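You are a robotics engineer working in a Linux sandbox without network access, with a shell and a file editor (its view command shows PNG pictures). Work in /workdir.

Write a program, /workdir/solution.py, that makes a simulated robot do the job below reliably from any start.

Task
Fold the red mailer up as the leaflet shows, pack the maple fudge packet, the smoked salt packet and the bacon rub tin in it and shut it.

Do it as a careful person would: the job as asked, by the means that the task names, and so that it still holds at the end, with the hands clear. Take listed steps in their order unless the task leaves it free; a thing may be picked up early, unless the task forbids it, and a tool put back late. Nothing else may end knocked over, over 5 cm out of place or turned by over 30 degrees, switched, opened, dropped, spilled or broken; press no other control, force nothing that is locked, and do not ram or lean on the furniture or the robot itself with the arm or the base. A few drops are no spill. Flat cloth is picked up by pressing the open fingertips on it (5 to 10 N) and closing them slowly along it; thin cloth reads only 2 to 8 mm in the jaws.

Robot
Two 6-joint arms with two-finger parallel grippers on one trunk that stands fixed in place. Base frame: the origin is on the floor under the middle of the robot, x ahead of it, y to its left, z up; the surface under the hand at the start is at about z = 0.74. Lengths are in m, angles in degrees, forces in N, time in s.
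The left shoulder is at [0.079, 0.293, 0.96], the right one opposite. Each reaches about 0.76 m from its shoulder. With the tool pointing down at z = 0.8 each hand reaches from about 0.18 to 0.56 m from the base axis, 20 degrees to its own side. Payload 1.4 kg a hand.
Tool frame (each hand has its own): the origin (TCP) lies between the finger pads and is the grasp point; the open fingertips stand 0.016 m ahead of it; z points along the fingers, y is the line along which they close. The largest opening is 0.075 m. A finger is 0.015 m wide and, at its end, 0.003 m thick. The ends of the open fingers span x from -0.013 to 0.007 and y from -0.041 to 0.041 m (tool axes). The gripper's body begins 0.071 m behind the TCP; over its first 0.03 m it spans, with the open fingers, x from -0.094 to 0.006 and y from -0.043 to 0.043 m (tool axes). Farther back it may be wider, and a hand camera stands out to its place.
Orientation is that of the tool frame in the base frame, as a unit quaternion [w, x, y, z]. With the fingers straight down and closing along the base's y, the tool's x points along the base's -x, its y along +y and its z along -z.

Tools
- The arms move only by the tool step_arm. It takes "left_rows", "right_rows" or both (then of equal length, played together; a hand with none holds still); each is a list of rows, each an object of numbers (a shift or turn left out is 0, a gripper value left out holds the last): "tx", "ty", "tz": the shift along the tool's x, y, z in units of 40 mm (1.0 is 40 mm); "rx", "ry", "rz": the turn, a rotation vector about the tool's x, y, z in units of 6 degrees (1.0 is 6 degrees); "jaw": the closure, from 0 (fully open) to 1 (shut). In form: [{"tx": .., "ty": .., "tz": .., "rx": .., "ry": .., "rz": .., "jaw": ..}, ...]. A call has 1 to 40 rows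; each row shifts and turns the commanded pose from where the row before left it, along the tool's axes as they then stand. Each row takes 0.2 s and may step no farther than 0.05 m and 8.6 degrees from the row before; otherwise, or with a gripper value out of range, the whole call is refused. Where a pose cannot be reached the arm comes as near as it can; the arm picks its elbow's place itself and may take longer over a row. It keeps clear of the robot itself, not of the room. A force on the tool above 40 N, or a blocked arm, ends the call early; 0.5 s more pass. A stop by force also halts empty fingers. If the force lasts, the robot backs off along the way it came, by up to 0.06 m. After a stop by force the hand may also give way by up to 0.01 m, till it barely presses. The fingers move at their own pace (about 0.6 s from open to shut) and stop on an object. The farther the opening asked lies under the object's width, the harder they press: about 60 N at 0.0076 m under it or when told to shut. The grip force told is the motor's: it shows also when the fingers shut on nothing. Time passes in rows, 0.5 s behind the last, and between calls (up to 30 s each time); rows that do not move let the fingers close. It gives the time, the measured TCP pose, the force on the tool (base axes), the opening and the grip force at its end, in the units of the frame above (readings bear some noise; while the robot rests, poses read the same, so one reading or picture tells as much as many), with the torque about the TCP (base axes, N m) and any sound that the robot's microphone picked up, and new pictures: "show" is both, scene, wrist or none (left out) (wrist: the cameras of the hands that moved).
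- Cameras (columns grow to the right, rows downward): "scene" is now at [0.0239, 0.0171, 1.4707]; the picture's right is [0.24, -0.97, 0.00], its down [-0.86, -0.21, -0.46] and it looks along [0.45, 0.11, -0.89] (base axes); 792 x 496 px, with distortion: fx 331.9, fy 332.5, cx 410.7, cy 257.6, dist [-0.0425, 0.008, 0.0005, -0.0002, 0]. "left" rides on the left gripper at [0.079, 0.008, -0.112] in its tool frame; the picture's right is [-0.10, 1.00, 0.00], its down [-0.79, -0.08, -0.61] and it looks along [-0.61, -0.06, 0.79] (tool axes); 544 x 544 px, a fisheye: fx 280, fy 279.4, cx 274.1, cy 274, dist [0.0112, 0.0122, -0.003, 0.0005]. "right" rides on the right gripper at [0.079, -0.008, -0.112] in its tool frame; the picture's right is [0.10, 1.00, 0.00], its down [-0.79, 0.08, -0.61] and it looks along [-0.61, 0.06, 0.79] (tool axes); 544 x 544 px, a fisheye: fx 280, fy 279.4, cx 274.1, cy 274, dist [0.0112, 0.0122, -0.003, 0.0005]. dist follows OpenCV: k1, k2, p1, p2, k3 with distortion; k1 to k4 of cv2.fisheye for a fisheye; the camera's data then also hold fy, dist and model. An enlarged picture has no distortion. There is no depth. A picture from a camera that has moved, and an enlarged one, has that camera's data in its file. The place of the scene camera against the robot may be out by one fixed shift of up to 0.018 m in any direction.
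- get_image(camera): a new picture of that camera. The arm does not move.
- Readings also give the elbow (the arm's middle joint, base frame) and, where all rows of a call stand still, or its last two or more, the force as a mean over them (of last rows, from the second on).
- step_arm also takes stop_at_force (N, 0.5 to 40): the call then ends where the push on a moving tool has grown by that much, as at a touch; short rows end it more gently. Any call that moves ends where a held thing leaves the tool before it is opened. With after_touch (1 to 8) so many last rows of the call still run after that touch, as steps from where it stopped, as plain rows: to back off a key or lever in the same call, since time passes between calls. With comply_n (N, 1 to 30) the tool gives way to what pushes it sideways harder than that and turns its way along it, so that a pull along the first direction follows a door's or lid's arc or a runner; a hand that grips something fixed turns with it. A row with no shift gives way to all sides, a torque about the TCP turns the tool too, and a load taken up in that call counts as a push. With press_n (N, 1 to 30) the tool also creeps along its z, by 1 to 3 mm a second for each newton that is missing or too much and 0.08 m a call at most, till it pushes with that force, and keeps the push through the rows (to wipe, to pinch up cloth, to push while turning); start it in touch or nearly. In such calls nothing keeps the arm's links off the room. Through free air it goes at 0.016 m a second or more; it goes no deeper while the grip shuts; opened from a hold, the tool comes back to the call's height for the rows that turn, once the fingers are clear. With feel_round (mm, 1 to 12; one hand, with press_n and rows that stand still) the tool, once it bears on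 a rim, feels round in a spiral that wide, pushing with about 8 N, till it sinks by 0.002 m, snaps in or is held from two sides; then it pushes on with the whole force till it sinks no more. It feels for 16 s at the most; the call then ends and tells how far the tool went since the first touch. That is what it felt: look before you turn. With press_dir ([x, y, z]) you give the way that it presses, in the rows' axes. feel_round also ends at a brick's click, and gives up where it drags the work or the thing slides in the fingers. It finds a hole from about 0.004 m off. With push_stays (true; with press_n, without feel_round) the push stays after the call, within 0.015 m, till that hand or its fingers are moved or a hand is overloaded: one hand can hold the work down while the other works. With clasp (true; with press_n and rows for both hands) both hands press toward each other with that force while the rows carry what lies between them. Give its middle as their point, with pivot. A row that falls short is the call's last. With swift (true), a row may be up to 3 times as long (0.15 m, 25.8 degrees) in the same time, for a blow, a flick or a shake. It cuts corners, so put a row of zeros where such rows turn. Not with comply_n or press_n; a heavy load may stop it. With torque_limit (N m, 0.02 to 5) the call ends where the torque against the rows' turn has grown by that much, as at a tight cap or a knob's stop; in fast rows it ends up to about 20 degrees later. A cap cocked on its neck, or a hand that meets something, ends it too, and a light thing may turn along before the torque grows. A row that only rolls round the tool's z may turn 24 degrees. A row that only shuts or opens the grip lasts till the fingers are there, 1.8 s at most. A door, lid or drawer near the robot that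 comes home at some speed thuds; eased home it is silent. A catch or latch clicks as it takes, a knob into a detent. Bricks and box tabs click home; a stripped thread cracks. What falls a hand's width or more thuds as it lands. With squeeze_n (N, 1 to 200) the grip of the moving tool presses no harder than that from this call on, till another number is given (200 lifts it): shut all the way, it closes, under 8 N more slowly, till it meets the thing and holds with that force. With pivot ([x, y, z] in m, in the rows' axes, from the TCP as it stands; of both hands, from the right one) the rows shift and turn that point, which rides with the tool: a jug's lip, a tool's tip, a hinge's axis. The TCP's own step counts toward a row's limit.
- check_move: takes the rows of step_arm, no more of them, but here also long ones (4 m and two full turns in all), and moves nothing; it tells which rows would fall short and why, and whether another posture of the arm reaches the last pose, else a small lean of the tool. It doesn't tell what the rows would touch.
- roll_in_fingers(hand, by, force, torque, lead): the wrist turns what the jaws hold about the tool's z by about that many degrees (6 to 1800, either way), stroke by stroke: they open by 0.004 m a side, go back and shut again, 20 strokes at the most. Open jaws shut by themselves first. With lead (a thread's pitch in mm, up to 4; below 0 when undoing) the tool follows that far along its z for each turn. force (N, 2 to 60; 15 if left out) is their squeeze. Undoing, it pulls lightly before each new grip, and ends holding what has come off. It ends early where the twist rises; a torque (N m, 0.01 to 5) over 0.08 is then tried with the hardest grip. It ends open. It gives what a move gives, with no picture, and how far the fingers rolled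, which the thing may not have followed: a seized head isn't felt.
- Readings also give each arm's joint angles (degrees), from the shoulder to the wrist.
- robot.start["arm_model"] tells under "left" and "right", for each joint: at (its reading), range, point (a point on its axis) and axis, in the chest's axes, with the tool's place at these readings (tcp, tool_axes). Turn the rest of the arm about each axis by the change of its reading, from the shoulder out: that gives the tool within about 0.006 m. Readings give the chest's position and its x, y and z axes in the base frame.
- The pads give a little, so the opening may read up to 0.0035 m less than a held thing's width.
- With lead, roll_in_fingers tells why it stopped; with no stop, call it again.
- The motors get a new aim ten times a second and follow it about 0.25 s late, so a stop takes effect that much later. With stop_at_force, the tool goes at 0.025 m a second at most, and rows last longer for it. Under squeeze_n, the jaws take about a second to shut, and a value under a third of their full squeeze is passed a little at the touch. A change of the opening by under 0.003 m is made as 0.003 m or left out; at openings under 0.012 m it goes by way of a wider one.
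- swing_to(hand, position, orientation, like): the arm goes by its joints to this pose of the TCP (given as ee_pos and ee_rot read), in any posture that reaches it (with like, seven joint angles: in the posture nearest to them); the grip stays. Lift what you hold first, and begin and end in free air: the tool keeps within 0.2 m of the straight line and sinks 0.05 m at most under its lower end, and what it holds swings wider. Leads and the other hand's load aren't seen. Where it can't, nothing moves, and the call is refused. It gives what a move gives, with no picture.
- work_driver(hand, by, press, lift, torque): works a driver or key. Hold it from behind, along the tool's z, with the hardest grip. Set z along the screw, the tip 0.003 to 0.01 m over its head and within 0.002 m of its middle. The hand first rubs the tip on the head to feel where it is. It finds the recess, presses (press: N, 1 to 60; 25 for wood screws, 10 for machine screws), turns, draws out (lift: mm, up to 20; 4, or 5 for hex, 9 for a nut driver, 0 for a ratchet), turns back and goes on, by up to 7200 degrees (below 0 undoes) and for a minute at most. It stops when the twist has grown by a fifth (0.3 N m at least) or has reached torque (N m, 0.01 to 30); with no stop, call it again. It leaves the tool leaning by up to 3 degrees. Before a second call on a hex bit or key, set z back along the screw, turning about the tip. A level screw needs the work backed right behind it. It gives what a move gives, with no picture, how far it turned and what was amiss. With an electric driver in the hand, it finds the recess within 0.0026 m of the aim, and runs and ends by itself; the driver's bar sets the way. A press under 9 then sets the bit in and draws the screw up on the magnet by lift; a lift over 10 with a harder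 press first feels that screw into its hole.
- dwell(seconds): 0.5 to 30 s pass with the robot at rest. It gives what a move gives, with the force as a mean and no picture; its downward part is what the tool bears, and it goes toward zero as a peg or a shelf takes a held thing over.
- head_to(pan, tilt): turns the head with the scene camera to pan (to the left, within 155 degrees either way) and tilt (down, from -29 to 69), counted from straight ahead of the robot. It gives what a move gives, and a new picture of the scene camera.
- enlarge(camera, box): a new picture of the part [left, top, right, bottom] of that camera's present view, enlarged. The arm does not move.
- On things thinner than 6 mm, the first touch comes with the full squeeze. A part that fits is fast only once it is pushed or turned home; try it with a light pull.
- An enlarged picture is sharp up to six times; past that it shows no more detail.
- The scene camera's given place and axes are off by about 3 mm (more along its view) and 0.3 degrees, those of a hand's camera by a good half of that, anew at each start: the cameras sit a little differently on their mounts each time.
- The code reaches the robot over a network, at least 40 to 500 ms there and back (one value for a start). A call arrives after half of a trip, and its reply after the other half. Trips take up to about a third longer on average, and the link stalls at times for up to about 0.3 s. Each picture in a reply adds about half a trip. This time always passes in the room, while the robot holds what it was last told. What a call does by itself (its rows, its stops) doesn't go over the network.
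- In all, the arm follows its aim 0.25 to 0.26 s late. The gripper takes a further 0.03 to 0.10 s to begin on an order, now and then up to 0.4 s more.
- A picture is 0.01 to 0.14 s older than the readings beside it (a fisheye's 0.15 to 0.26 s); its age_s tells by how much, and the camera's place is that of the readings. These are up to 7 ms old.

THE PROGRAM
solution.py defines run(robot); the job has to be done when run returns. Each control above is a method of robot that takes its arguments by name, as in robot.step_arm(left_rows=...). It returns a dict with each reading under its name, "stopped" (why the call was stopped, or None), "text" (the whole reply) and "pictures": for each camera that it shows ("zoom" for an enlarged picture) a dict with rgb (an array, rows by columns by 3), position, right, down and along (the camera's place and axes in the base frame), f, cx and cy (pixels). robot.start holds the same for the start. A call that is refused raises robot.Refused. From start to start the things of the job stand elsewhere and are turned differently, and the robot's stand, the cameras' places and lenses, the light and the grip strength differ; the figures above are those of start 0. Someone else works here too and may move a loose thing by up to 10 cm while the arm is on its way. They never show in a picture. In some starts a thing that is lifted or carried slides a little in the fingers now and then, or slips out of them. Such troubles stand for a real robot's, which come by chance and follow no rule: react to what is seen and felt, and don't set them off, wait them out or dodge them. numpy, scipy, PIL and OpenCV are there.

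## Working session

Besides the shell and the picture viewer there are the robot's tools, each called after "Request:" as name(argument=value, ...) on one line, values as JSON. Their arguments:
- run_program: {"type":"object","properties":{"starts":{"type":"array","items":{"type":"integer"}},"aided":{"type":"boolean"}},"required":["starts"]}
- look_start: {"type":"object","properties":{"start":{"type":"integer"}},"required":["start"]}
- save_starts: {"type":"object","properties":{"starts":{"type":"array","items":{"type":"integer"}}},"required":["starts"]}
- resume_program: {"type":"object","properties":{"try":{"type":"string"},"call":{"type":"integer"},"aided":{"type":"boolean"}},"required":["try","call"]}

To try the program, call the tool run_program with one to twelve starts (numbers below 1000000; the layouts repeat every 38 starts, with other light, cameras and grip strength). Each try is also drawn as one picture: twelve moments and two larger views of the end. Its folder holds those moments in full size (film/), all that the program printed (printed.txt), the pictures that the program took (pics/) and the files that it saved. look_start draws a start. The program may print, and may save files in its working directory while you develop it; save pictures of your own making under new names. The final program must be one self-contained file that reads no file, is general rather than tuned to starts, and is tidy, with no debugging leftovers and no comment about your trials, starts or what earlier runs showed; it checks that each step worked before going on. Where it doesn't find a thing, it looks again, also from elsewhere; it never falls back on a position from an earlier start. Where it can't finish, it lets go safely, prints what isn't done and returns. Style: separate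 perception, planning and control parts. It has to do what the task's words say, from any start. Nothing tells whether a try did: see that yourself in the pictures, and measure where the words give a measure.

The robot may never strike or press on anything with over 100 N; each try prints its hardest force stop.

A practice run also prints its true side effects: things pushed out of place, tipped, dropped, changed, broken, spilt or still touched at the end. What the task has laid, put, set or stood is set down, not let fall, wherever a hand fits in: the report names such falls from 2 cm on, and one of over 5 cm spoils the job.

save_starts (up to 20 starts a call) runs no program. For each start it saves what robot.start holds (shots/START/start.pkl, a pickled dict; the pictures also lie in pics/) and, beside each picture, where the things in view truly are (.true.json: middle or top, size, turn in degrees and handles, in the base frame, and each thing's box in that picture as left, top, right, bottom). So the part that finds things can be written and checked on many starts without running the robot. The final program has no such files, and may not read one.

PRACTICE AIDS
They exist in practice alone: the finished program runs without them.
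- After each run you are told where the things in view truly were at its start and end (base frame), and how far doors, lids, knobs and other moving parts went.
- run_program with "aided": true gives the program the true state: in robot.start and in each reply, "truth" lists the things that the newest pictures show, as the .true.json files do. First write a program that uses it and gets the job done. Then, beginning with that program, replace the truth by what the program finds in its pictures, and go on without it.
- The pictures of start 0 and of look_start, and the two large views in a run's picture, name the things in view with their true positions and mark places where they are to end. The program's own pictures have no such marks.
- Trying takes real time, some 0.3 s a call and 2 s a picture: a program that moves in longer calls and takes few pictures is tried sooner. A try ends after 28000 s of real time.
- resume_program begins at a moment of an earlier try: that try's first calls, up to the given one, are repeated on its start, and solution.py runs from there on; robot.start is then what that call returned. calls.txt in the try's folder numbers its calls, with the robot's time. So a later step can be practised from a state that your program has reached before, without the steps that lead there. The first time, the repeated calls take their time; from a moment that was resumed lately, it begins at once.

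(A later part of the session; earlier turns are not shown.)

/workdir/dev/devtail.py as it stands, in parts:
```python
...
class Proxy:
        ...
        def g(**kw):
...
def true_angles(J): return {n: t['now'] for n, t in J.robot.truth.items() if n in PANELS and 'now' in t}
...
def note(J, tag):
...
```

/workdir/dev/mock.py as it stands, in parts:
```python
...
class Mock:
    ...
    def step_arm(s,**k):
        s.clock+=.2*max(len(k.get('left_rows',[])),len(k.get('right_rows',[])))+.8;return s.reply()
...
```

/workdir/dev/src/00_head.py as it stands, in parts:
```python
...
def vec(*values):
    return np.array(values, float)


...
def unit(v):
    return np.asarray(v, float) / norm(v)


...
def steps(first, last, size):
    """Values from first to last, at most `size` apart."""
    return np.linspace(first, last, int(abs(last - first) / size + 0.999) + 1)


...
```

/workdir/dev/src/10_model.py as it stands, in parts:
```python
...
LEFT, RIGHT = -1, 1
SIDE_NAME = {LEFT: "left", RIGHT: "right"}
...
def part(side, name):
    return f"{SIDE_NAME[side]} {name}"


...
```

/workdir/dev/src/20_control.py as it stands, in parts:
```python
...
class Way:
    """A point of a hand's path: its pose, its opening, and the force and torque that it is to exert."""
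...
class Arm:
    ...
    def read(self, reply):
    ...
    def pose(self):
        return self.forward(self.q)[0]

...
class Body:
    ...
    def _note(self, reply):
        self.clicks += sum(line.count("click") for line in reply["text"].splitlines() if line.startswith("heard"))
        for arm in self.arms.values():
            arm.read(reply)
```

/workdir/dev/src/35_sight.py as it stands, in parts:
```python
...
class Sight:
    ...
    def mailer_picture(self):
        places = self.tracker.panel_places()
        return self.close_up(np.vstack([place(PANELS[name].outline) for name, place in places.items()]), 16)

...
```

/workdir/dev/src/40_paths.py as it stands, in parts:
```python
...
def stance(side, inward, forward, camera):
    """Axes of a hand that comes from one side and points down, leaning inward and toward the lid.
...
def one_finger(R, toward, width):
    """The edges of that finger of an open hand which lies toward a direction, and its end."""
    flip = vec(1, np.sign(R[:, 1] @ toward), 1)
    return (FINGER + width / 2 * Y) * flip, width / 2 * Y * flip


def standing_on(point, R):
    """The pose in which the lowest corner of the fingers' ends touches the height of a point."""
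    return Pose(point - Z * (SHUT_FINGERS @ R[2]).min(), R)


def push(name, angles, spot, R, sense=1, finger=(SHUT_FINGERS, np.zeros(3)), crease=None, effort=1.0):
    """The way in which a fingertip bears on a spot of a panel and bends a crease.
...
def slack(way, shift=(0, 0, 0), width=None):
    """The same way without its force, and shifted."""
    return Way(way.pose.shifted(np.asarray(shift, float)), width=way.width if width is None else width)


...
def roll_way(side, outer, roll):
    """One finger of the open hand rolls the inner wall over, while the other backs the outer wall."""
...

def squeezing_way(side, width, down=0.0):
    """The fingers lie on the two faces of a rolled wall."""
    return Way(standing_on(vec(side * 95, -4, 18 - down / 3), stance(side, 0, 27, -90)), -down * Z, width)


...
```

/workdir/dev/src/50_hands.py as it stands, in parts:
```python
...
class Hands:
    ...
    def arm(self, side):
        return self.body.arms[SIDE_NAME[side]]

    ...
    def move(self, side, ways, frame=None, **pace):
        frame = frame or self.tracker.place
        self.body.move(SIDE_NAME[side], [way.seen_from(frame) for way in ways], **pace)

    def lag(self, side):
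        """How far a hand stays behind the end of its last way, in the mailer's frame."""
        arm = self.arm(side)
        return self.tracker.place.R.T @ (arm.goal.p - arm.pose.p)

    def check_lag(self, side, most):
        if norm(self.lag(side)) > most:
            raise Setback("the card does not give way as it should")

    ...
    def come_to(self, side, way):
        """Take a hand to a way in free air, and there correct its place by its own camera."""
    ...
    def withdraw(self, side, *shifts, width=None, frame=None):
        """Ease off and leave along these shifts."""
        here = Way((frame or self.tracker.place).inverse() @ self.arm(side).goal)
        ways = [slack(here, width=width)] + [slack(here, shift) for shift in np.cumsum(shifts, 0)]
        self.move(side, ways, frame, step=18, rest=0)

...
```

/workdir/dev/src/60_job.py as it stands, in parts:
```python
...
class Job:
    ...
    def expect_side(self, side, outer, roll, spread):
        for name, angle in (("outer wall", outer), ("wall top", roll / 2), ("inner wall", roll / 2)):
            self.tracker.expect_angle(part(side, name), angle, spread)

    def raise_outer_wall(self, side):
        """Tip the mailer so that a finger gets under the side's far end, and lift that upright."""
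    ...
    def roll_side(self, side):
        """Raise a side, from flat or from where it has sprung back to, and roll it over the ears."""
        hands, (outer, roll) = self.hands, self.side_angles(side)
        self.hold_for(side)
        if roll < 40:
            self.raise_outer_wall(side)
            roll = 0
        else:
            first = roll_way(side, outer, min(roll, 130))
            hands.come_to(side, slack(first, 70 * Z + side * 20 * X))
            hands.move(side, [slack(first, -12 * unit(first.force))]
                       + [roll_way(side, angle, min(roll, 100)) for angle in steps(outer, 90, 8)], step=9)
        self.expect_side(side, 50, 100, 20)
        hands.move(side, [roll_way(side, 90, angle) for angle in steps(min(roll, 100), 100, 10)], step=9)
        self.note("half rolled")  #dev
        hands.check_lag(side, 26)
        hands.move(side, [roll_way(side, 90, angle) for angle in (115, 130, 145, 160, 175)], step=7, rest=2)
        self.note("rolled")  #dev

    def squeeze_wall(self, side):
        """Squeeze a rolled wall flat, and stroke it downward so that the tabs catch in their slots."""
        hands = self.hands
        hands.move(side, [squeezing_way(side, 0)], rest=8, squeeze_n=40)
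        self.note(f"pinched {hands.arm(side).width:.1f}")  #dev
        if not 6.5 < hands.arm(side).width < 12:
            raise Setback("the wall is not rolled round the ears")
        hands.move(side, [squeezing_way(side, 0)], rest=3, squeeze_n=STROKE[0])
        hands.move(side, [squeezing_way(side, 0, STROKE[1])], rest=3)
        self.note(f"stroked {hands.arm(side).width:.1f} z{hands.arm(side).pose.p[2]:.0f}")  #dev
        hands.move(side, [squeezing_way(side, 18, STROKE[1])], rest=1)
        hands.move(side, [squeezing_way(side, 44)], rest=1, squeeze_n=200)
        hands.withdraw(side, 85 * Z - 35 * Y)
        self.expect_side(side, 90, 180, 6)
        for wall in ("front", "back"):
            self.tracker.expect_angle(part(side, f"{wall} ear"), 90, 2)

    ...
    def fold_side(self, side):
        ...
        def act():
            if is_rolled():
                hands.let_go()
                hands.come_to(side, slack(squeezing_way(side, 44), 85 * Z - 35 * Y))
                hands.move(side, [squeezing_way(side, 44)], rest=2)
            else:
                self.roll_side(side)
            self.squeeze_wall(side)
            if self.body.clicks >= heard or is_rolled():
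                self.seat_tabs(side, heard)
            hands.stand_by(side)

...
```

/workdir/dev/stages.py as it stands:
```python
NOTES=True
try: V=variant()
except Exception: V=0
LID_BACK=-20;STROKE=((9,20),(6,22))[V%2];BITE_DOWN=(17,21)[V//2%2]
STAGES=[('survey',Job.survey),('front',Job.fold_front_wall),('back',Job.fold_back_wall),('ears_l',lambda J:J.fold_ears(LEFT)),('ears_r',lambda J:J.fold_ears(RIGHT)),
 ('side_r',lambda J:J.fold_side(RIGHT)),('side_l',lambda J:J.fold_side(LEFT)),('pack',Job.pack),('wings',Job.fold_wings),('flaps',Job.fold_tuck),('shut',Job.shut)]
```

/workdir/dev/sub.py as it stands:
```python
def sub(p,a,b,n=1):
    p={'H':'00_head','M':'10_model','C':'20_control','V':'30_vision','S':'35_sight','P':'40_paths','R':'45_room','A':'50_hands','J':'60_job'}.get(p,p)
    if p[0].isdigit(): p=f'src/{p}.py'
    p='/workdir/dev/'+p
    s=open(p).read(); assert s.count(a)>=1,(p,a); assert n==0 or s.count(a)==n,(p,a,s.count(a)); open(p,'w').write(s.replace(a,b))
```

```bash
cd /workdir/runs; cat 057*/log.txt | cut -c1-170; sed -n 260,270p 056_start305/calls.txt | cut -c1-200; grep -n 'def mailer_picture' -A12 ../dev/src/35_sight.py; cat ../dev/build.sh
```

```text
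start: w25.10 g4.6 F[-6.5, -5.9, 6.5] z16.4 lag[12.  4. -6.] [89.1, 96.6, 65.0] 0
sq 6: w19.50 g3.8 F[-1.3, -2.6, -0.9] z24.8 lag[ 8.  4. -4.] [89.0, 83.9, 82.7] 0
sq 9: w18.80 g8.6 F[-1.5, -2.5, -0.2] z24.9 lag[ 7.  4. -4.] [89.0, 83.1, 83.9] 0
sq 12: w18.80 g8.7 F[-1.1, -2.6, -0.5] z25.0 lag[ 7.  4. -4.] [89.0, 82.8, 84.4] 0
sq 15: w16.50 g12.1 F[-1.6, -3.3, -0.5] z24.9 lag[ 6.  4. -4.] [89.9, 75.9, 93.8] 0
sq 18: w11.90 g10.9 F[-2.4, -2.6, 0.1] z24.9 lag[ 4.  4. -4.] [90.3, 68.8, 109.0] 0
sq 22: w8.90 g16.9 F[-0.9, -1.3, -0.1] z25.0 lag[ 2.  3. -4.] [90.0, 69.8, 110.3] 0
sq 26: w8.90 g23.5 F[-1.4, -2.2, -0.6] z25.1 lag[ 2.  3. -4.] [90.0, 69.8, 110.2] 0
sq 12: w8.90 g13.0 F[-2.6, -1.9, -0.7] z25.0 lag[ 2.  3. -4.] [90.0, 69.9, 110.2] 0
sq 6: w9.20 g7.0 F[-1.3, -1.6, -0.1] z25.1 lag[ 2.  3. -4.] [90.0, 69.9, 110.1] 0
sq 2: w9.20 g6.7 F[-2.7, -2.3, -0.4] z25.0 lag[ 2.  3. -4.] [90.0, 70.0, 110.1] 0
w 7: w8.90 g16.8 F[-2.6, -3.1, 0.4] z25.0 lag[ 2.  3. -4.] [90.0, 70.0, 110.1] 0
w 8.6: w8.30 g59.8 F[-1.5, -3.0, -2.6] z25.1 lag[ 2.  3. -4.] [90.0, 69.9, 110.2] 0
w 9.5: w9.90 g6.6 F[-2.0, -3.0, -0.3] z25.2 lag[ 3.  3. -4.] [89.9, 69.3, 109.6] 0
=== exp call 289
[290 650s]   end real 174 cpu 3: fw=86 bw=85 l=-3 lfe=91 lbe=97 rfe=90 rbe=90 row=90 rwt=69 riw=110 rlw=6 at[396.   7. -87.   0.]
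260 609.2 s enlarge
261 612.5 s step_arm
262 612.8 s enlarge
263 615.5 s step_arm
264 615.7 s enlarge
265 617.3 s step_arm
266 620.4 s step_arm
267 620.6 s enlarge
268 621.7 s step_arm
269 624.1 s step_arm
270 626.4 s step_arm
213:    def mailer_picture(self):
214-        places = self.tracker.panel_places()
215-        return self.close_up(np.vstack([place(PANELS[name].outline) for name, place in places.items()]), 16)
216-
217-    def find_mailer(self, creases=(), anywhere=False):
218-        """Search for the mailer, around its last place or on the whole table. Some creases may have moved."""
219-        picture, tracker = self.picture("scene"), self.tracker
220-        before = tracker.snapshot()
221-        place, span, radius = (Pose.flat(400, 0, 0), 180, 450) if anywhere else (tracker.place, 48, 140)
222-        for swings in (np.arange(-span, span + 1, 6), np.arange(-6, 7, 2), np.arange(-2, 3)):
223-            place = match_mailer(picture, tracker, place, swings, radius)
224-        tracker.expect_place(place, 10, 3)
225-        if tracker.fit(picture, tracker.steady(creases)) and tracker.measure(self.mailer_picture(), creases):
#!/bin/bash
# build.sh [RUN STAGE|- ] [STOP] : development build
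cd /workdir/dev
{ cat src/*.py; cat devtail.py ${STAGEFILE:-stages.py}
if [ -n "$1" ] && [ "$1" != - ]; then echo "RESUME=('$1','$2')"; grep "=== $2 " ../runs/$1/log.txt >&2; else echo RESUME=None; fi; echo "STOP='$3'"; } > ../solution.py
python -m py_compile ../solution.py
```

```bash
cd /workdir/dev; cat > st_a.py <<'E'
exec(open('/workdir/dev/stages.py').read())
AT=262
def show(J,tag,side=RIGHT):
    J.sight.mailer_picture();T=true_angles(J);r=J.robot.last;h=SIDE_NAME[side]
    print(f"{tag}: w{r[h+'_width']*1000:.2f} g{r[h+'_grip_force']} F{r[h+'_contact_force']} z{J.hands.arm(side).pose.p[2]:.1f} lag{J.hands.lag(side)}",[T.get(part(side,n)) for n in('outer wall','wall top','inner wall')],J.body.clicks)
def sq(side,width,down,lean=27,z=18):
    return Way(standing_on(vec(side*95,-4,z),stance(side,0,lean,-90)),-down*Z,width)
def exp(J):
    H=J.hands;s=RIGHT
    H.move(s,[sq(s,0,0)],rest=8,squeeze_n=40);show(J,'40')
    H.move(s,[sq(s,0,0)],rest=3,squeeze_n=9);show(J,'9')
    H.move(s,[sq(s,0,20,z=11)],rest=3);show(J,'down')
    for lean in (17,33,17,33):
        H.move(s,[sq(s,0,20,lean,11)],rest=1);show(J,f'twist {lean}')
        if J.body.clicks: return
    H.move(s,[sq(s,0,20,z=11)],rest=6,squeeze_n=4);show(J,'4')
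    for lean in (17,33):
        H.move(s,[sq(s,0,20,lean,11)],rest=1);show(J,f'twist {lean}')
        if J.body.clicks: return
STAGES=[('ears_r',None),('exp',exp)]
E
STAGEFILE=st_a.py ./build.sh 056_start305 ears_r
```

```text
=== ears_r call 234
```

Request:
resume_program(try="056_start305", call=262, aided=true)

```text
start 305: the program ran to its end; ended at 636 s after 21 calls; force stops 0; side effects: gift box front is still touched; gift box right side is still touched; gift box right inner is still touched; picture: runs/058_start305/film.png
truly, at the start (base frame, m): red mailer middle [0.36, 0.038, 0.741], turned -75.0 degrees; maple fudge packet middle [0.561, 0.24, 0.749], turned -19.0 degrees; red mailer inside top [0.364, 0.039, 0.743], turned -75.0 degrees; smoked salt packet middle [0.3, 0.344, 0.749], turned -52.0 degrees; bacon rub tin middle [0.504, -0.29, 0.749], turned -123.0 degrees; red mailer right front ear middle [0.307, -0.1, 0.741], turned to -0.0 degrees (shut 90.0, open 0.0); red mailer right outer wall middle [0.394, -0.088, 0.741], turned to -0.0 degrees (shut 90.0, open 0.0); red mailer right wall top middle [0.403, -0.121, 0.741], turned to 0.0 degrees (shut 90.0, open 0.0); red mailer front wall middle [0.275, 0.016, 0.741], turned to 0.0 degrees (shut 90.0, open 0.0); red mailer right inner wall middle [0.412, -0.154, 0.741], turned to 0.0 degrees (shut 90.0, open 0.0); red mailer right back ear middle [0.475, -0.056, 0.741], turned to 0.0 degrees (shut 90.0, open 0.0); red mailer back wall middle [0.445, 0.061, 0.741], turned to -0.0 degrees (shut 90.0, open 0.0); red mailer left outer wall middle [0.327, 0.164, 0.741], turned to -0.0 degrees (shut 90.0, open 0.0); red mailer left wall top middle [0.318, 0.197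, 0.741], turned to 0.0 degrees (shut 90.0, open 0.0); red mailer left front ear middle [0.246, 0.132, 0.741], turned to -0.0 degrees (shut 90.0, open 0.0); red mailer left inner wall middle [0.309, 0.231, 0.741], turned to 0.0 degrees (shut 90.0, open 0.0)
truly, at the end (base frame, m): red mailer middle [0.395, 0.007, 0.741], turned -87.0 degrees; maple fudge packet middle [0.43, 0.352, 0.749], turned 0.0 degrees; red mailer inside top [0.399, 0.007, 0.743], turned -87.0 degrees; smoked salt packet middle [0.3, 0.344, 0.749], turned -52.0 degrees; bacon rub tin middle [0.423, -0.341, 0.749], turned -32.0 degrees; red mailer right front ear middle [0.367, -0.09, 0.773], turned to 89.5 degrees (shut 90.0, open 0.0); red mailer right outer wall middle [0.401, -0.092, 0.773], turned to 89.7 degrees (shut 90.0, open 0.0); red mailer right inner wall middle [0.401, -0.085, 0.775], turned to 100.5 degrees (shut 90.0, open 0.0); red mailer right wall top middle [0.401, -0.088, 0.805], turned to 79.9 degrees (shut 90.0, open 0.0); red mailer left front ear middle [0.357, 0.099, 0.773], turned to 90.9 degrees (shut 90.0, open 0.0); red mailer right back ear middle [0.434, -0.086, 0.773], turned to 89.5 degrees (shut 90.0, open 0.0); red mailer front wall middle [0.337, 0.003, 0.773], turned to 86.5 degrees (shut 90.0, open 0.0); red mailer left back ear middle [0.424, 0.1, 0.773], turned to 96.7 degrees (shut 90.0, open 0.0); red mailer left outer wall middle [0.388, 0.137, 0.742], turned to 0.8 degrees (shut 90.0, open 0.0); red mailer back wall middle [0.454, 0.01, 0.773], turned to 86.2 degrees (shut 90.0, open 0.0); red mailer right lid wing middle [0.466, -0.1, 0.86], turned to 6.4 degrees (shut 90.0, open 0.0)
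truly, parts that move: red mailer right front ear turns from 90 (shut) to 0 (open) degrees: -0 at the start, -0 to 89.8 on the way, 89.5 at the end; red mailer right outer wall turns from 90 (shut) to 0 (open) degrees: -0 at the start, -0 to 90.3 on the way, 89.7 at the end; red mailer right wall top turns from 90 (shut) to 0 (open) degrees: 0 at the start, 0 to 96.6 on the way, 79.9 at the end; red mailer front wall turns from 90 (shut) to 0 (open) degrees: 0 at the start, 0 to 89.2 on the way, 86.5 at the end; red mailer right inner wall turns from 90 (shut) to 0 (open) degrees: 0 at the start, 0 to 109.3 on the way, 100.5 at the end; red mailer right back ear turns from 90 (shut) to 0 (open) degrees: 0 at the start, 0 to 89.8 on the way, 89.5 at the end; red mailer back wall turns from 90 (shut) to 0 (open) degrees: -0 at the start, -0 to 86.2 on the way, 86.2 at the end; red mailer left outer wall turns from 90 (shut) to 0 (open) degrees: -0 at the start, -0 to 0.8 on the way, 0.8 at the end
```

```bash
cd /workdir/runs; cat 058*/log.txt | cut -c1-170
```

```text
40: w8.60 g35.8 F[-4.4, -5.2, -5.2] z22.6 lag[ 3.  8. -2.] [89.9, 70.9, 109.3] 0
9: w8.60 g35.7 F[-4.9, -5.1, -4.5] z22.6 lag[ 3.  8. -2.] [89.9, 71.0, 109.1] 0
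down: w8.60 g36.3 F[-2.2, -0.5, 25.9] z11.2 lag[-1. 14.  3.] [89.9, 71.5, 108.6] 0
twist 17: w8.60 g36.4 F[-6.8, -1.5, 24.2] z14.2 lag[ 0. 10. -1.] [90.3, 72.6, 107.6] 0
twist 33: w8.60 g36.2 F[3.1, 2.2, 19.9] z11.5 lag[ 0. 12.  3.] [89.8, 74.2, 106.0] 0
twist 17: w8.60 g36.3 F[-5.7, -2.3, 21.1] z10.7 lag[-0. 10.  2.] [90.2, 76.0, 104.3] 0
twist 33: w8.60 g36.6 F[3.8, 3.0, 16.6] z8.0 lag[ 0. 12.  7.] [89.7, 77.6, 102.7] 0
4: w8.60 g35.5 F[-4.6, -1.4, 20.9] z8.3 lag[0. 9. 6.] [90.2, 78.4, 101.9] 0
twist 17: w8.60 g36.3 F[-5.5, -2.6, 19.6] z7.9 lag[-0. 10.  5.] [90.3, 79.6, 100.8] 0
twist 33: w8.60 g36.1 F[5.6, 3.2, 14.7] z5.2 lag[ 0. 12.  9.] [89.7, 79.9, 100.5] 0
=== exp call 282
[283 635s]   end real 116 cpu 1: fw=86 bw=86 l=-3 lfe=91 lbe=97 rfe=90 rbe=90 row=90 rwt=80 riw=100 rlw=6 at[395.   7. -87.   0.] rerr[ -0. -12.  -9.]
```

```bash
cd /workdir/dev; python - <<'E'
s=open('st_a.py').read()
i=s.index('def exp');j=s.index('STAGES=')
s=s[:i]+'''def g(J,tag):
    r=J.robot.last;print(tag,f"w{r['right_width']*1000:.2f} g{r['right_grip_force']}", J.robot.clock)
def exp(J):
    H=J.hands;s=RIGHT
    def raw(n,rows,tag=''):
        J.body._note(J.robot.step_arm(right_rows=rows,squeeze_n=n));g(J,f'{tag} {n}')
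    H.move(s,[sq(s,0,0)],rest=8,squeeze_n=40);g(J,'40')
    raw(9,[{}]*8,'plain')
    raw(9,[{'jaw':1}]+[{}]*5,'jaw')
    raw(25,[{}]*6);raw(12,[{}]*6);raw(7,[{}]*6)
    raw(28,[{}]*6);raw(9,[{}]*6)
    raw(40,[{}]*6);raw(9,[{}]*6)
    raw(40,[{'jaw':1}]+[{}]*6);raw(9,[{'jaw':.98}]+[{}]*6,'jaw98');raw(9,[{'jaw':.92}]+[{}]*6,'jaw92');raw(200,[{'jaw':.9}]+[{}]*6,'jaw90')
    show(J,'end')
'''+s[j:]
open('st_a.py','w').write(s)
E
STAGEFILE=st_a.py ./build.sh 056_start305 ears_r
```

```text
=== ears_r call 234
```

Request:
resume_program(try="056_start305", call=262)

```text
start 305: the program ran to its end; ended at 642 s after 16 calls; force stops 0; side effects: gift box front is still touched; gift box right side is still touched; gift box right inner is still touched; picture: runs/059_start305/film.png
truly, at the start (base frame, m): red mailer middle [0.36, 0.038, 0.741], turned -75.0 degrees; maple fudge packet middle [0.561, 0.24, 0.749], turned -19.0 degrees; red mailer inside top [0.364, 0.039, 0.743], turned -75.0 degrees; smoked salt packet middle [0.3, 0.344, 0.749], turned -52.0 degrees; bacon rub tin middle [0.504, -0.29, 0.749], turned -123.0 degrees; red mailer right front ear middle [0.307, -0.1, 0.741], turned to -0.0 degrees (shut 90.0, open 0.0); red mailer right outer wall middle [0.394, -0.088, 0.741], turned to -0.0 degrees (shut 90.0, open 0.0); red mailer right wall top middle [0.403, -0.121, 0.741], turned to 0.0 degrees (shut 90.0, open 0.0); red mailer front wall middle [0.275, 0.016, 0.741], turned to 0.0 degrees (shut 90.0, open 0.0); red mailer right inner wall middle [0.412, -0.154, 0.741], turned to 0.0 degrees (shut 90.0, open 0.0); red mailer right back ear middle [0.475, -0.056, 0.741], turned to 0.0 degrees (shut 90.0, open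 0.0); red mailer back wall middle [0.445, 0.061, 0.741], turned to -0.0 degrees (shut 90.0, open 0.0); red mailer left outer wall middle [0.327, 0.164, 0.741], turned to -0.0 degrees (shut 90.0, open 0.0); red mailer left wall top middle [0.318, 0.197, 0.741], turned to 0.0 degrees (shut 90.0, open 0.0); red mailer left front ear middle [0.246, 0.132, 0.741], turned to -0.0 degrees (shut 90.0, open 0.0); red mailer left inner wall middle [0.309, 0.231, 0.741], turned to 0.0 degrees (shut 90.0, open 0.0)
truly, at the end (base frame, m): red mailer middle [0.395, 0.006, 0.744], turned -87.0 degrees; maple fudge packet middle [0.43, 0.352, 0.749], turned 0.0 degrees; red mailer inside top [0.399, 0.007, 0.745], turned -87.0 degrees; smoked salt packet middle [0.3, 0.344, 0.749], turned -52.0 degrees; bacon rub tin middle [0.423, -0.341, 0.749], turned -32.0 degrees; red mailer right front ear middle [0.367, -0.09, 0.773], turned to 89.6 degrees (shut 90.0, open 0.0); red mailer right inner wall middle [0.399, -0.085, 0.778], turned to 109.9 degrees (shut 90.0, open 0.0); red mailer right outer wall middle [0.4, -0.092, 0.775], turned to 90.0 degrees (shut 90.0, open 0.0); red mailer right wall top middle [0.398, -0.088, 0.808], turned to 70.2 degrees (shut 90.0, open 0.0); red mailer left front ear middle [0.357, 0.099, 0.773], turned to 90.9 degrees (shut 90.0, open 0.0); red mailer right back ear middle [0.434, -0.087, 0.777], turned to 89.6 degrees (shut 90.0, open 0.0); red mailer front wall middle [0.337, 0.003, 0.773], turned to 88.4 degrees (shut 90.0, open 0.0); red mailer left back ear middle [0.423, 0.1, 0.777], turned to 96.7 degrees (shut 90.0, open 0.0); red mailer left outer wall middle [0.388, 0.136, 0.744], turned to 0.8 degrees (shut 90.0, open 0.0); red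 mailer right lid wing middle [0.464, -0.1, 0.864], turned to 6.4 degrees (shut 90.0, open 0.0); red mailer back wall middle [0.453, 0.01, 0.777], turned to 85.4 degrees (shut 90.0, open 0.0)
truly, parts that move: red mailer right front ear turns from 90 (shut) to 0 (open) degrees: -0 at the start, -0 to 89.6 on the way, 89.6 at the end; red mailer right outer wall turns from 90 (shut) to 0 (open) degrees: -0 at the start, -0 to 90 on the way, 90 at the end; red mailer right wall top turns from 90 (shut) to 0 (open) degrees: 0 at the start, 0 to 96.6 on the way, 70.2 at the end; red mailer front wall turns from 90 (shut) to 0 (open) degrees: 0 at the start, 0 to 88.4 on the way, 88.4 at the end; red mailer right inner wall turns from 90 (shut) to 0 (open) degrees: 0 at the start, 0 to 110.3 on the way, 109.9 at the end; red mailer right back ear turns from 90 (shut) to 0 (open) degrees: 0 at the start, 0 to 89.6 on the way, 89.6 at the end; red mailer back wall turns from 90 (shut) to 0 (open) degrees: -0 at the start, -0 to 85.8 on the way, 85.4 at the end; red mailer left outer wall turns from 90 (shut) to 0 (open) degrees: -0 at the start, -0 to 0.8 on the way, 0.8 at the end
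```

```bash
cd /workdir/runs; cat 059*/log.txt | cut -c1-170
```

```text
40 w8.60 g36.7 615.5
plain 9 w8.60 g36.6 617.8
jaw 9 w8.60 g36.6 619.7
 25 w8.60 g36.5 621.6
 12 w8.60 g36.9 623.5
 7 w8.60 g36.8 625.5
 28 w8.60 g37.0 627.4
 9 w8.60 g36.6 629.3
 40 w8.60 g36.9 631.2
 9 w8.60 g36.8 633.1
 40 w8.60 g36.0 635.2
jaw98 9 w8.60 g37.0 637.3
jaw92 9 w8.60 g36.5 639.5
jaw90 200 w8.60 g36.0 641.6
end: w8.60 g36.0 F[-3.3, -3.8, -4.1] z22.8 lag[ 1.  7. -2.] [89.1, 96.6, 64.9] 0
=== exp call 277
[278 642s]   end real 113 cpu 1: fw=86 bw=86 l=-3 lfe=91 lbe=97 rfe=89 rbe=89 row=89 rwt=97 riw=65 rlw=6 at[395.   7. -87.   0.] rerr[-1. -7.  2.]
```

```bash
cd /workdir/dev; python - <<'E'
s=open('st_a.py').read()
i=s.index('def exp');j=s.index('STAGES=')
s=s[:i]+'''def exp(J):
    H=J.hands;s=RIGHT
    for n in (16,22,28,40):
        H.move(s,[sq(s,0,0,z=24)],rest=6,squeeze_n=n);show(J,f'sq {n}')
        if H.arm(s).width<9.8: break
    H.move(s,[sq(s,0,0,z=24)],rest=3,squeeze_n=9);show(J,'9')
    H.move(s,[sq(s,0,14,z=20)],rest=1);show(J,'down')
    for d in (14,18,22,25):
        if J.body.clicks: break
        H.move(s,[sq(s,0,d,lean,16) for lean in (17,35)],rest=1);show(J,f'twist {d}')
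    H.move(s,[sq(s,0,0,z=10)],rest=1);show(J,'eased')
    H.move(s,[sq(s,44,0,z=10)],rest=1,squeeze_n=200);show(J,'open')
'''+s[j:]
open('st_a.py','w').write(s)
E
STAGEFILE=st_a.py ./build.sh 056_start305 ears_r
```

```text
=== ears_r call 234
```

Request:
resume_program(try="056_start305", call=262, aided=true)

```text
start 305: the program ran to its end; ended at 639 s after 21 calls; force stops 0; side effects: gift box front is still touched; picture: runs/060_start305/film.png
truly, at the start (base frame, m): red mailer middle [0.36, 0.038, 0.741], turned -75.0 degrees; maple fudge packet middle [0.561, 0.24, 0.749], turned -19.0 degrees; red mailer inside top [0.364, 0.039, 0.743], turned -75.0 degrees; smoked salt packet middle [0.3, 0.344, 0.749], turned -52.0 degrees; bacon rub tin middle [0.504, -0.29, 0.749], turned -123.0 degrees; red mailer right front ear middle [0.307, -0.1, 0.741], turned to -0.0 degrees (shut 90.0, open 0.0); red mailer right outer wall middle [0.394, -0.088, 0.741], turned to -0.0 degrees (shut 90.0, open 0.0); red mailer right wall top middle [0.403, -0.121, 0.741], turned to 0.0 degrees (shut 90.0, open 0.0); red mailer front wall middle [0.275, 0.016, 0.741], turned to 0.0 degrees (shut 90.0, open 0.0); red mailer right inner wall middle [0.412, -0.154, 0.741], turned to 0.0 degrees (shut 90.0, open 0.0); red mailer right back ear middle [0.475, -0.056, 0.741], turned to 0.0 degrees (shut 90.0, open 0.0); red mailer back wall middle [0.445, 0.061, 0.741], turned to -0.0 degrees (shut 90.0, open 0.0); red mailer left outer wall middle [0.327, 0.164, 0.741], turned to -0.0 degrees (shut 90.0, open 0.0); red mailer left wall top middle [0.318, 0.197, 0.741], turned to 0.0 degrees (shut 90.0, open 0.0); red mailer left front ear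 middle [0.246, 0.132, 0.741], turned to -0.0 degrees (shut 90.0, open 0.0); red mailer left inner wall middle [0.309, 0.231, 0.741], turned to 0.0 degrees (shut 90.0, open 0.0)
truly, at the end (base frame, m): red mailer middle [0.396, 0.007, 0.742], turned -87.0 degrees; maple fudge packet middle [0.43, 0.352, 0.749], turned 0.0 degrees; red mailer inside top [0.4, 0.007, 0.743], turned -87.0 degrees; smoked salt packet middle [0.3, 0.344, 0.749], turned -52.0 degrees; bacon rub tin middle [0.423, -0.341, 0.749], turned -32.0 degrees; red mailer right front ear middle [0.368, -0.09, 0.773], turned to 89.5 degrees (shut 90.0, open 0.0); red mailer right outer wall middle [0.401, -0.092, 0.773], turned to 89.6 degrees (shut 90.0, open 0.0); red mailer right inner wall middle [0.401, -0.085, 0.775], turned to 100.1 degrees (shut 90.0, open 0.0); red mailer right wall top middle [0.401, -0.088, 0.805], turned to 79.2 degrees (shut 90.0, open 0.0); red mailer left front ear middle [0.357, 0.099, 0.773], turned to 90.9 degrees (shut 90.0, open 0.0); red mailer right back ear middle [0.435, -0.086, 0.774], turned to 89.5 degrees (shut 90.0, open 0.0); red mailer front wall middle [0.337, 0.003, 0.773], turned to 86.5 degrees (shut 90.0, open 0.0); red mailer left back ear middle [0.424, 0.101, 0.774], turned to 96.7 degrees (shut 90.0, open 0.0); red mailer left outer wall middle [0.388, 0.137, 0.742], turned to 0.8 degrees (shut 90.0, open 0.0); red mailer back wall middle [0.454, 0.01, 0.773], turned to 85.4 degrees (shut 90.0, open 0.0); red mailer right lid wing middle [0.468, -0.099, 0.86], turned to 6.4 degrees (shut 90.0, open 0.0)
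truly, parts that move: red mailer right front ear turns from 90 (shut) to 0 (open) degrees: -0 at the start, -0 to 89.6 on the way, 89.5 at the end; red mailer right outer wall turns from 90 (shut) to 0 (open) degrees: -0 at the start, -0 to 90 on the way, 89.6 at the end; red mailer right wall top turns from 90 (shut) to 0 (open) degrees: 0 at the start, 0 to 96.6 on the way, 79.2 at the end; red mailer front wall turns from 90 (shut) to 0 (open) degrees: 0 at the start, 0 to 88.5 on the way, 86.5 at the end; red mailer right inner wall turns from 90 (shut) to 0 (open) degrees: 0 at the start, 0 to 109.4 on the way, 100.1 at the end; red mailer right back ear turns from 90 (shut) to 0 (open) degrees: 0 at the start, 0 to 89.6 on the way, 89.5 at the end; red mailer back wall turns from 90 (shut) to 0 (open) degrees: -0 at the start, -0 to 85.8 on the way, 85.4 at the end; red mailer left outer wall turns from 90 (shut) to 0 (open) degrees: -0 at the start, -0 to 0.8 on the way, 0.8 at the end
```

```bash
cd /workdir/runs; cat 060*/log.txt | cut -c1-170
```

```text
sq 16: w15.20 g10.4 F[-1.8, -2.7, -0.9] z24.9 lag[5. 7. 2.] [89.3, 73.9, 98.1] 0
sq 22: w8.60 g35.5 F[-1.5, -2.1, 0.3] z24.9 lag[2. 7. 2.] [89.9, 70.7, 109.4] 0
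9: w8.60 g35.0 F[-0.3, -2.3, 0.1] z24.9 lag[2. 7. 2.] [89.9, 70.8, 109.3] 0
down: w8.60 g34.9 F[1.3, -0.9, 17.1] z20.2 lag[3. 9. 3.] [89.9, 70.8, 109.3] 0
twist 14: w8.60 g35.7 F[4.0, 2.0, 12.9] z18.6 lag[3. 8. 1.] [89.9, 71.9, 108.3] 0
twist 18: w8.60 g35.9 F[3.7, 2.2, 15.9] z13.4 lag[ 0. 11.  6.] [89.8, 73.4, 106.8] 0
twist 22: w8.60 g35.7 F[3.3, 3.9, 18.9] z9.8 lag[-2. 11. 10.] [89.8, 76.0, 104.3] 0
twist 25: w8.90 g36.3 F[2.7, 4.8, 19.6] z6.5 lag[-2. 11. 13.] [89.7, 79.0, 101.3] 0
eased: w8.60 g34.7 F[-8.5, -4.0, 1.8] z11.4 lag[0. 5. 2.] [90.0, 79.4, 101.0] 0
open: w43.60 g0.1 F[-0.4, -0.1, -0.3] z11.8 lag[1. 5. 1.] [89.6, 79.2, 100.1] 0
=== exp call 282
[283 639s]   end real 147 cpu 1: fw=86 bw=85 l=-3 lfe=91 lbe=97 rfe=90 rbe=90 row=90 rwt=79 riw=100 rlw=6 at[396.   7. -87.   0.]
```

```bash
cd /workdir/dev; python - <<'E'
from sub import sub
sub('P','''def squeezing_way(side, width, down=0.0):
    """The fingers lie on the two faces of a rolled wall."""
    return Way(standing_on(vec(side * 95, -4, 18 - down / 3), stance(side, 0, 27, -90)), -down * Z, width)
''','''def righting_way(side, outer, effort):
    """The outer finger of the open hand rights a side that has sprung open; the other passes over it."""
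    R, name = stance(side, 18 + 0.9 * (90 - outer), 27, -90), part(side, "outer wall")
    way = push(name, {name: outer}, (side * 132, -8), R, finger=one_finger(R, side * X, 72), effort=effort)
    return Way(way.pose, way.force, 72)


def squeezing_way(side, width, height=25.0, down=0.0, twist=0.0):
    """The fingers lie on the two faces of a rolled wall."""
    return Way(standing_on(vec(side * 95, -4, height), stance(side, 0, 27 + twist, -90)), -down * Z, width)
''')
sub('J','''            self.raise_outer_wall(side)
            roll = 0
        else:
            first = roll_way(side, outer, min(roll, 130))
            hands.come_to(side, slack(first, 70 * Z + side * 20 * X))
            hands.move(side, [slack(first, -12 * unit(first.force))]
                       + [roll_way(side, angle, min(roll, 100)) for angle in steps(outer, 90, 8)], step=9)
        self.expect_side(side, 50, 100, 20)
        hands.move(side, [roll_way(side, 90, angle) for angle in steps(min(roll, 100), 100, 10)], step=9)
        self.note("half rolled")  #dev
        hands.check_lag(side, 26)
        hands.move(side, [roll_way(side, 90, angle) for angle in (115, 130, 145, 160, 175)], step=7, rest=2)
''','''            self.raise_outer_wall(side)
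            ways = [roll_way(side, 90, angle) for angle in steps(0, 100, 10)]
        elif roll < 85:
            first = roll_way(side, outer, roll)
            hands.come_to(side, slack(first, 70 * Z + side * 20 * X))
            ways = [slack(first, -12 * unit(first.force))] + [roll_way(side, angle, roll) for angle in steps(outer, 90, 8)]
            ways += [roll_way(side, 90, angle) for angle in steps(roll, 100, 10)]
        else:
            first = righting_way(side, min(outer, 70), 0)
            hands.come_to(side, slack(first, -70 * first.pose.R[:, 2]))
            ways = [slack(first, -12 * first.pose.R[:, 2])]
            ways += [righting_way(side, min(outer, 70) * (1 - share) + 90 * share, share) for share in steps(0, 1, 0.2)]
        self.expect_side(side, 50, 100, 20)
        hands.move(side, ways, step=9)
        self.note("half rolled")  #dev
        hands.check_lag(side, 26)
        hands.move(side, [roll_way(side, 90, angle) for angle in (115, 130, 145, 160, 175)], step=7, rest=2)
''')
sub('J','''    def squeeze_wall(self, side):
        """Squeeze a rolled wall flat, and stroke it downward so that the tabs catch in their slots."""
        hands = self.hands
        hands.move(side, [squeezing_way(side, 0)], rest=8, squeeze_n=40)
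''','''    def squeeze_wall(self, side, heard):
        """Squeeze a rolled wall flat and bear down on it, twisting so that the pads slip and the tabs sink in."""
        hands = self.hands
        hands.move(side, [squeezing_way(side, 0)], rest=8, squeeze_n=32)
''')
sub('J','''        hands.move(side, [squeezing_way(side, 0)], rest=3, squeeze_n=STROKE[0])
        hands.move(side, [squeezing_way(side, 0, STROKE[1])], rest=3)
        self.note(f"stroked {hands.arm(side).width:.1f} z{hands.arm(side).pose.p[2]:.0f}")  #dev
        hands.move(side, [squeezing_way(side, 18, STROKE[1])], rest=1)
        hands.move(side, [squeezing_way(side, 44)], rest=1, squeeze_n=200)
''','''        height = 18
        for _ in range(5):
            hands.move(side, [squeezing_way(side, 0, height, 24, twist) for twist in (-8, 10)], rest=1, squeeze_n=9)
            height -= hands.lag(side)[2]
            self.note(f"stroked {hands.arm(side).width:.1f} z{height:.0f} {hands.arm(side).sensed_force}")  #dev
            if self.body.clicks >= heard or height < 2:
                break
        hands.move(side, [squeezing_way(side, 0, max(height, 0) + 5)], rest=1)
        hands.move(side, [squeezing_way(side, 44, max(height, 0) + 5)], rest=1, squeeze_n=200)
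''')
sub('J','self.squeeze_wall(side)','self.squeeze_wall(side, heard)')
s=open('st_a.py').read()
i=s.index('def exp');j=s.index('STAGES=')
s=s[:i]+'''def exp(J):
    H=J.hands;s=RIGHT
    H.move(s,[squeezing_way(s,0)],rest=8,squeeze_n=32);show(J,'pinched')
    H.move(s,[squeezing_way(s,60)],rest=2,squeeze_n=200);show(J,'open')
    H.withdraw(s,85*Z-35*Y);J.expect_side(s,90,180,6);show(J,'left')
    J.fold_side(s)
'''+s[j:]
open('st_a.py','w').write(s)
E
STAGEFILE=st_a.py ./build.sh 056_start305 ears_r
```

```text
=== ears_r call 234
```

Request:
resume_program(try="056_start305", call=262, aided=true)

```text
start 305: the program ran to its end; ended at 618 s after 3 calls; force stops 1, the hardest at 40 N; side effects: gift box front is still touched; gift box right side is still touched; gift box right inner is still touched; picture: runs/061_start305/film.png
truly, at the start (base frame, m): red mailer middle [0.36, 0.038, 0.741], turned -75.0 degrees; maple fudge packet middle [0.561, 0.24, 0.749], turned -19.0 degrees; red mailer inside top [0.364, 0.039, 0.743], turned -75.0 degrees; smoked salt packet middle [0.3, 0.344, 0.749], turned -52.0 degrees; bacon rub tin middle [0.504, -0.29, 0.749], turned -123.0 degrees; red mailer right front ear middle [0.307, -0.1, 0.741], turned to -0.0 degrees (shut 90.0, open 0.0); red mailer right outer wall middle [0.394, -0.088, 0.741], turned to -0.0 degrees (shut 90.0, open 0.0); red mailer right wall top middle [0.403, -0.121, 0.741], turned to 0.0 degrees (shut 90.0, open 0.0); red mailer front wall middle [0.275, 0.016, 0.741], turned to 0.0 degrees (shut 90.0, open 0.0); red mailer right inner wall middle [0.412, -0.154, 0.741], turned to 0.0 degrees (shut 90.0, open 0.0); red mailer right back ear middle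 [0.475, -0.056, 0.741], turned to 0.0 degrees (shut 90.0, open 0.0); red mailer back wall middle [0.445, 0.061, 0.741], turned to -0.0 degrees (shut 90.0, open 0.0); red mailer left outer wall middle [0.327, 0.164, 0.741], turned to -0.0 degrees (shut 90.0, open 0.0); red mailer left wall top middle [0.318, 0.197, 0.741], turned to 0.0 degrees (shut 90.0, open 0.0); red mailer left front ear middle [0.246, 0.132, 0.741], turned to -0.0 degrees (shut 90.0, open 0.0); red mailer left inner wall middle [0.309, 0.231, 0.741], turned to 0.0 degrees (shut 90.0, open 0.0)
truly, at the end (base frame, m): red mailer middle [0.395, 0.006, 0.743], turned -87.0 degrees; maple fudge packet middle [0.43, 0.352, 0.749], turned 0.0 degrees; red mailer inside top [0.399, 0.006, 0.744], turned -87.0 degrees; smoked salt packet middle [0.3, 0.344, 0.749], turned -52.0 degrees; bacon rub tin middle [0.423, -0.341, 0.749], turned -32.0 degrees; red mailer right front ear middle [0.366, -0.09, 0.774], turned to 89.5 degrees (shut 90.0, open 0.0); red mailer right inner wall middle [0.399, -0.086, 0.777], turned to 109.6 degrees (shut 90.0, open 0.0); red mailer right outer wall middle [0.399, -0.092, 0.775], turned to 89.9 degrees (shut 90.0, open 0.0); red mailer right wall top middle [0.399, -0.089, 0.807], turned to 70.5 degrees (shut 90.0, open 0.0); red mailer left front ear middle [0.356, 0.099, 0.773], turned to 90.9 degrees (shut 90.0, open 0.0); red mailer right back ear middle [0.433, -0.087, 0.776], turned to 89.5 degrees (shut 90.0, open 0.0); red mailer front wall middle [0.336, 0.003, 0.773], turned to 86.7 degrees (shut 90.0, open 0.0); red mailer left back ear middle [0.424, 0.1, 0.775], turned to 96.7 degrees (shut 90.0, open 0.0); red mailer left outer wall middle [0.388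, 0.136, 0.743], turned to 0.8 degrees (shut 90.0, open 0.0); red mailer right lid wing middle [0.464, -0.1, 0.862], turned to 6.4 degrees (shut 90.0, open 0.0); red mailer back wall middle [0.453, 0.009, 0.775], turned to 85.5 degrees (shut 90.0, open 0.0)
truly, parts that move: red mailer right front ear turns from 90 (shut) to 0 (open) degrees: -0 at the start, -0 to 89.5 on the way, 89.5 at the end; red mailer right outer wall turns from 90 (shut) to 0 (open) degrees: -0 at the start, -0 to 89.9 on the way, 89.9 at the end; red mailer right wall top turns from 90 (shut) to 0 (open) degrees: 0 at the start, 0 to 96.6 on the way, 70.5 at the end; red mailer front wall turns from 90 (shut) to 0 (open) degrees: 0 at the start, 0 to 87.2 on the way, 86.7 at the end; red mailer right inner wall turns from 90 (shut) to 0 (open) degrees: 0 at the start, 0 to 109.6 on the way, 109.6 at the end; red mailer right back ear turns from 90 (shut) to 0 (open) degrees: 0 at the start, 0 to 89.5 on the way, 89.5 at the end; red mailer back wall turns from 90 (shut) to 0 (open) degrees: -0 at the start, -0 to 85.8 on the way, 85.5 at the end; red mailer left outer wall turns from 90 (shut) to 0 (open) degrees: -0 at the start, -0 to 0.8 on the way, 0.8 at the end
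```

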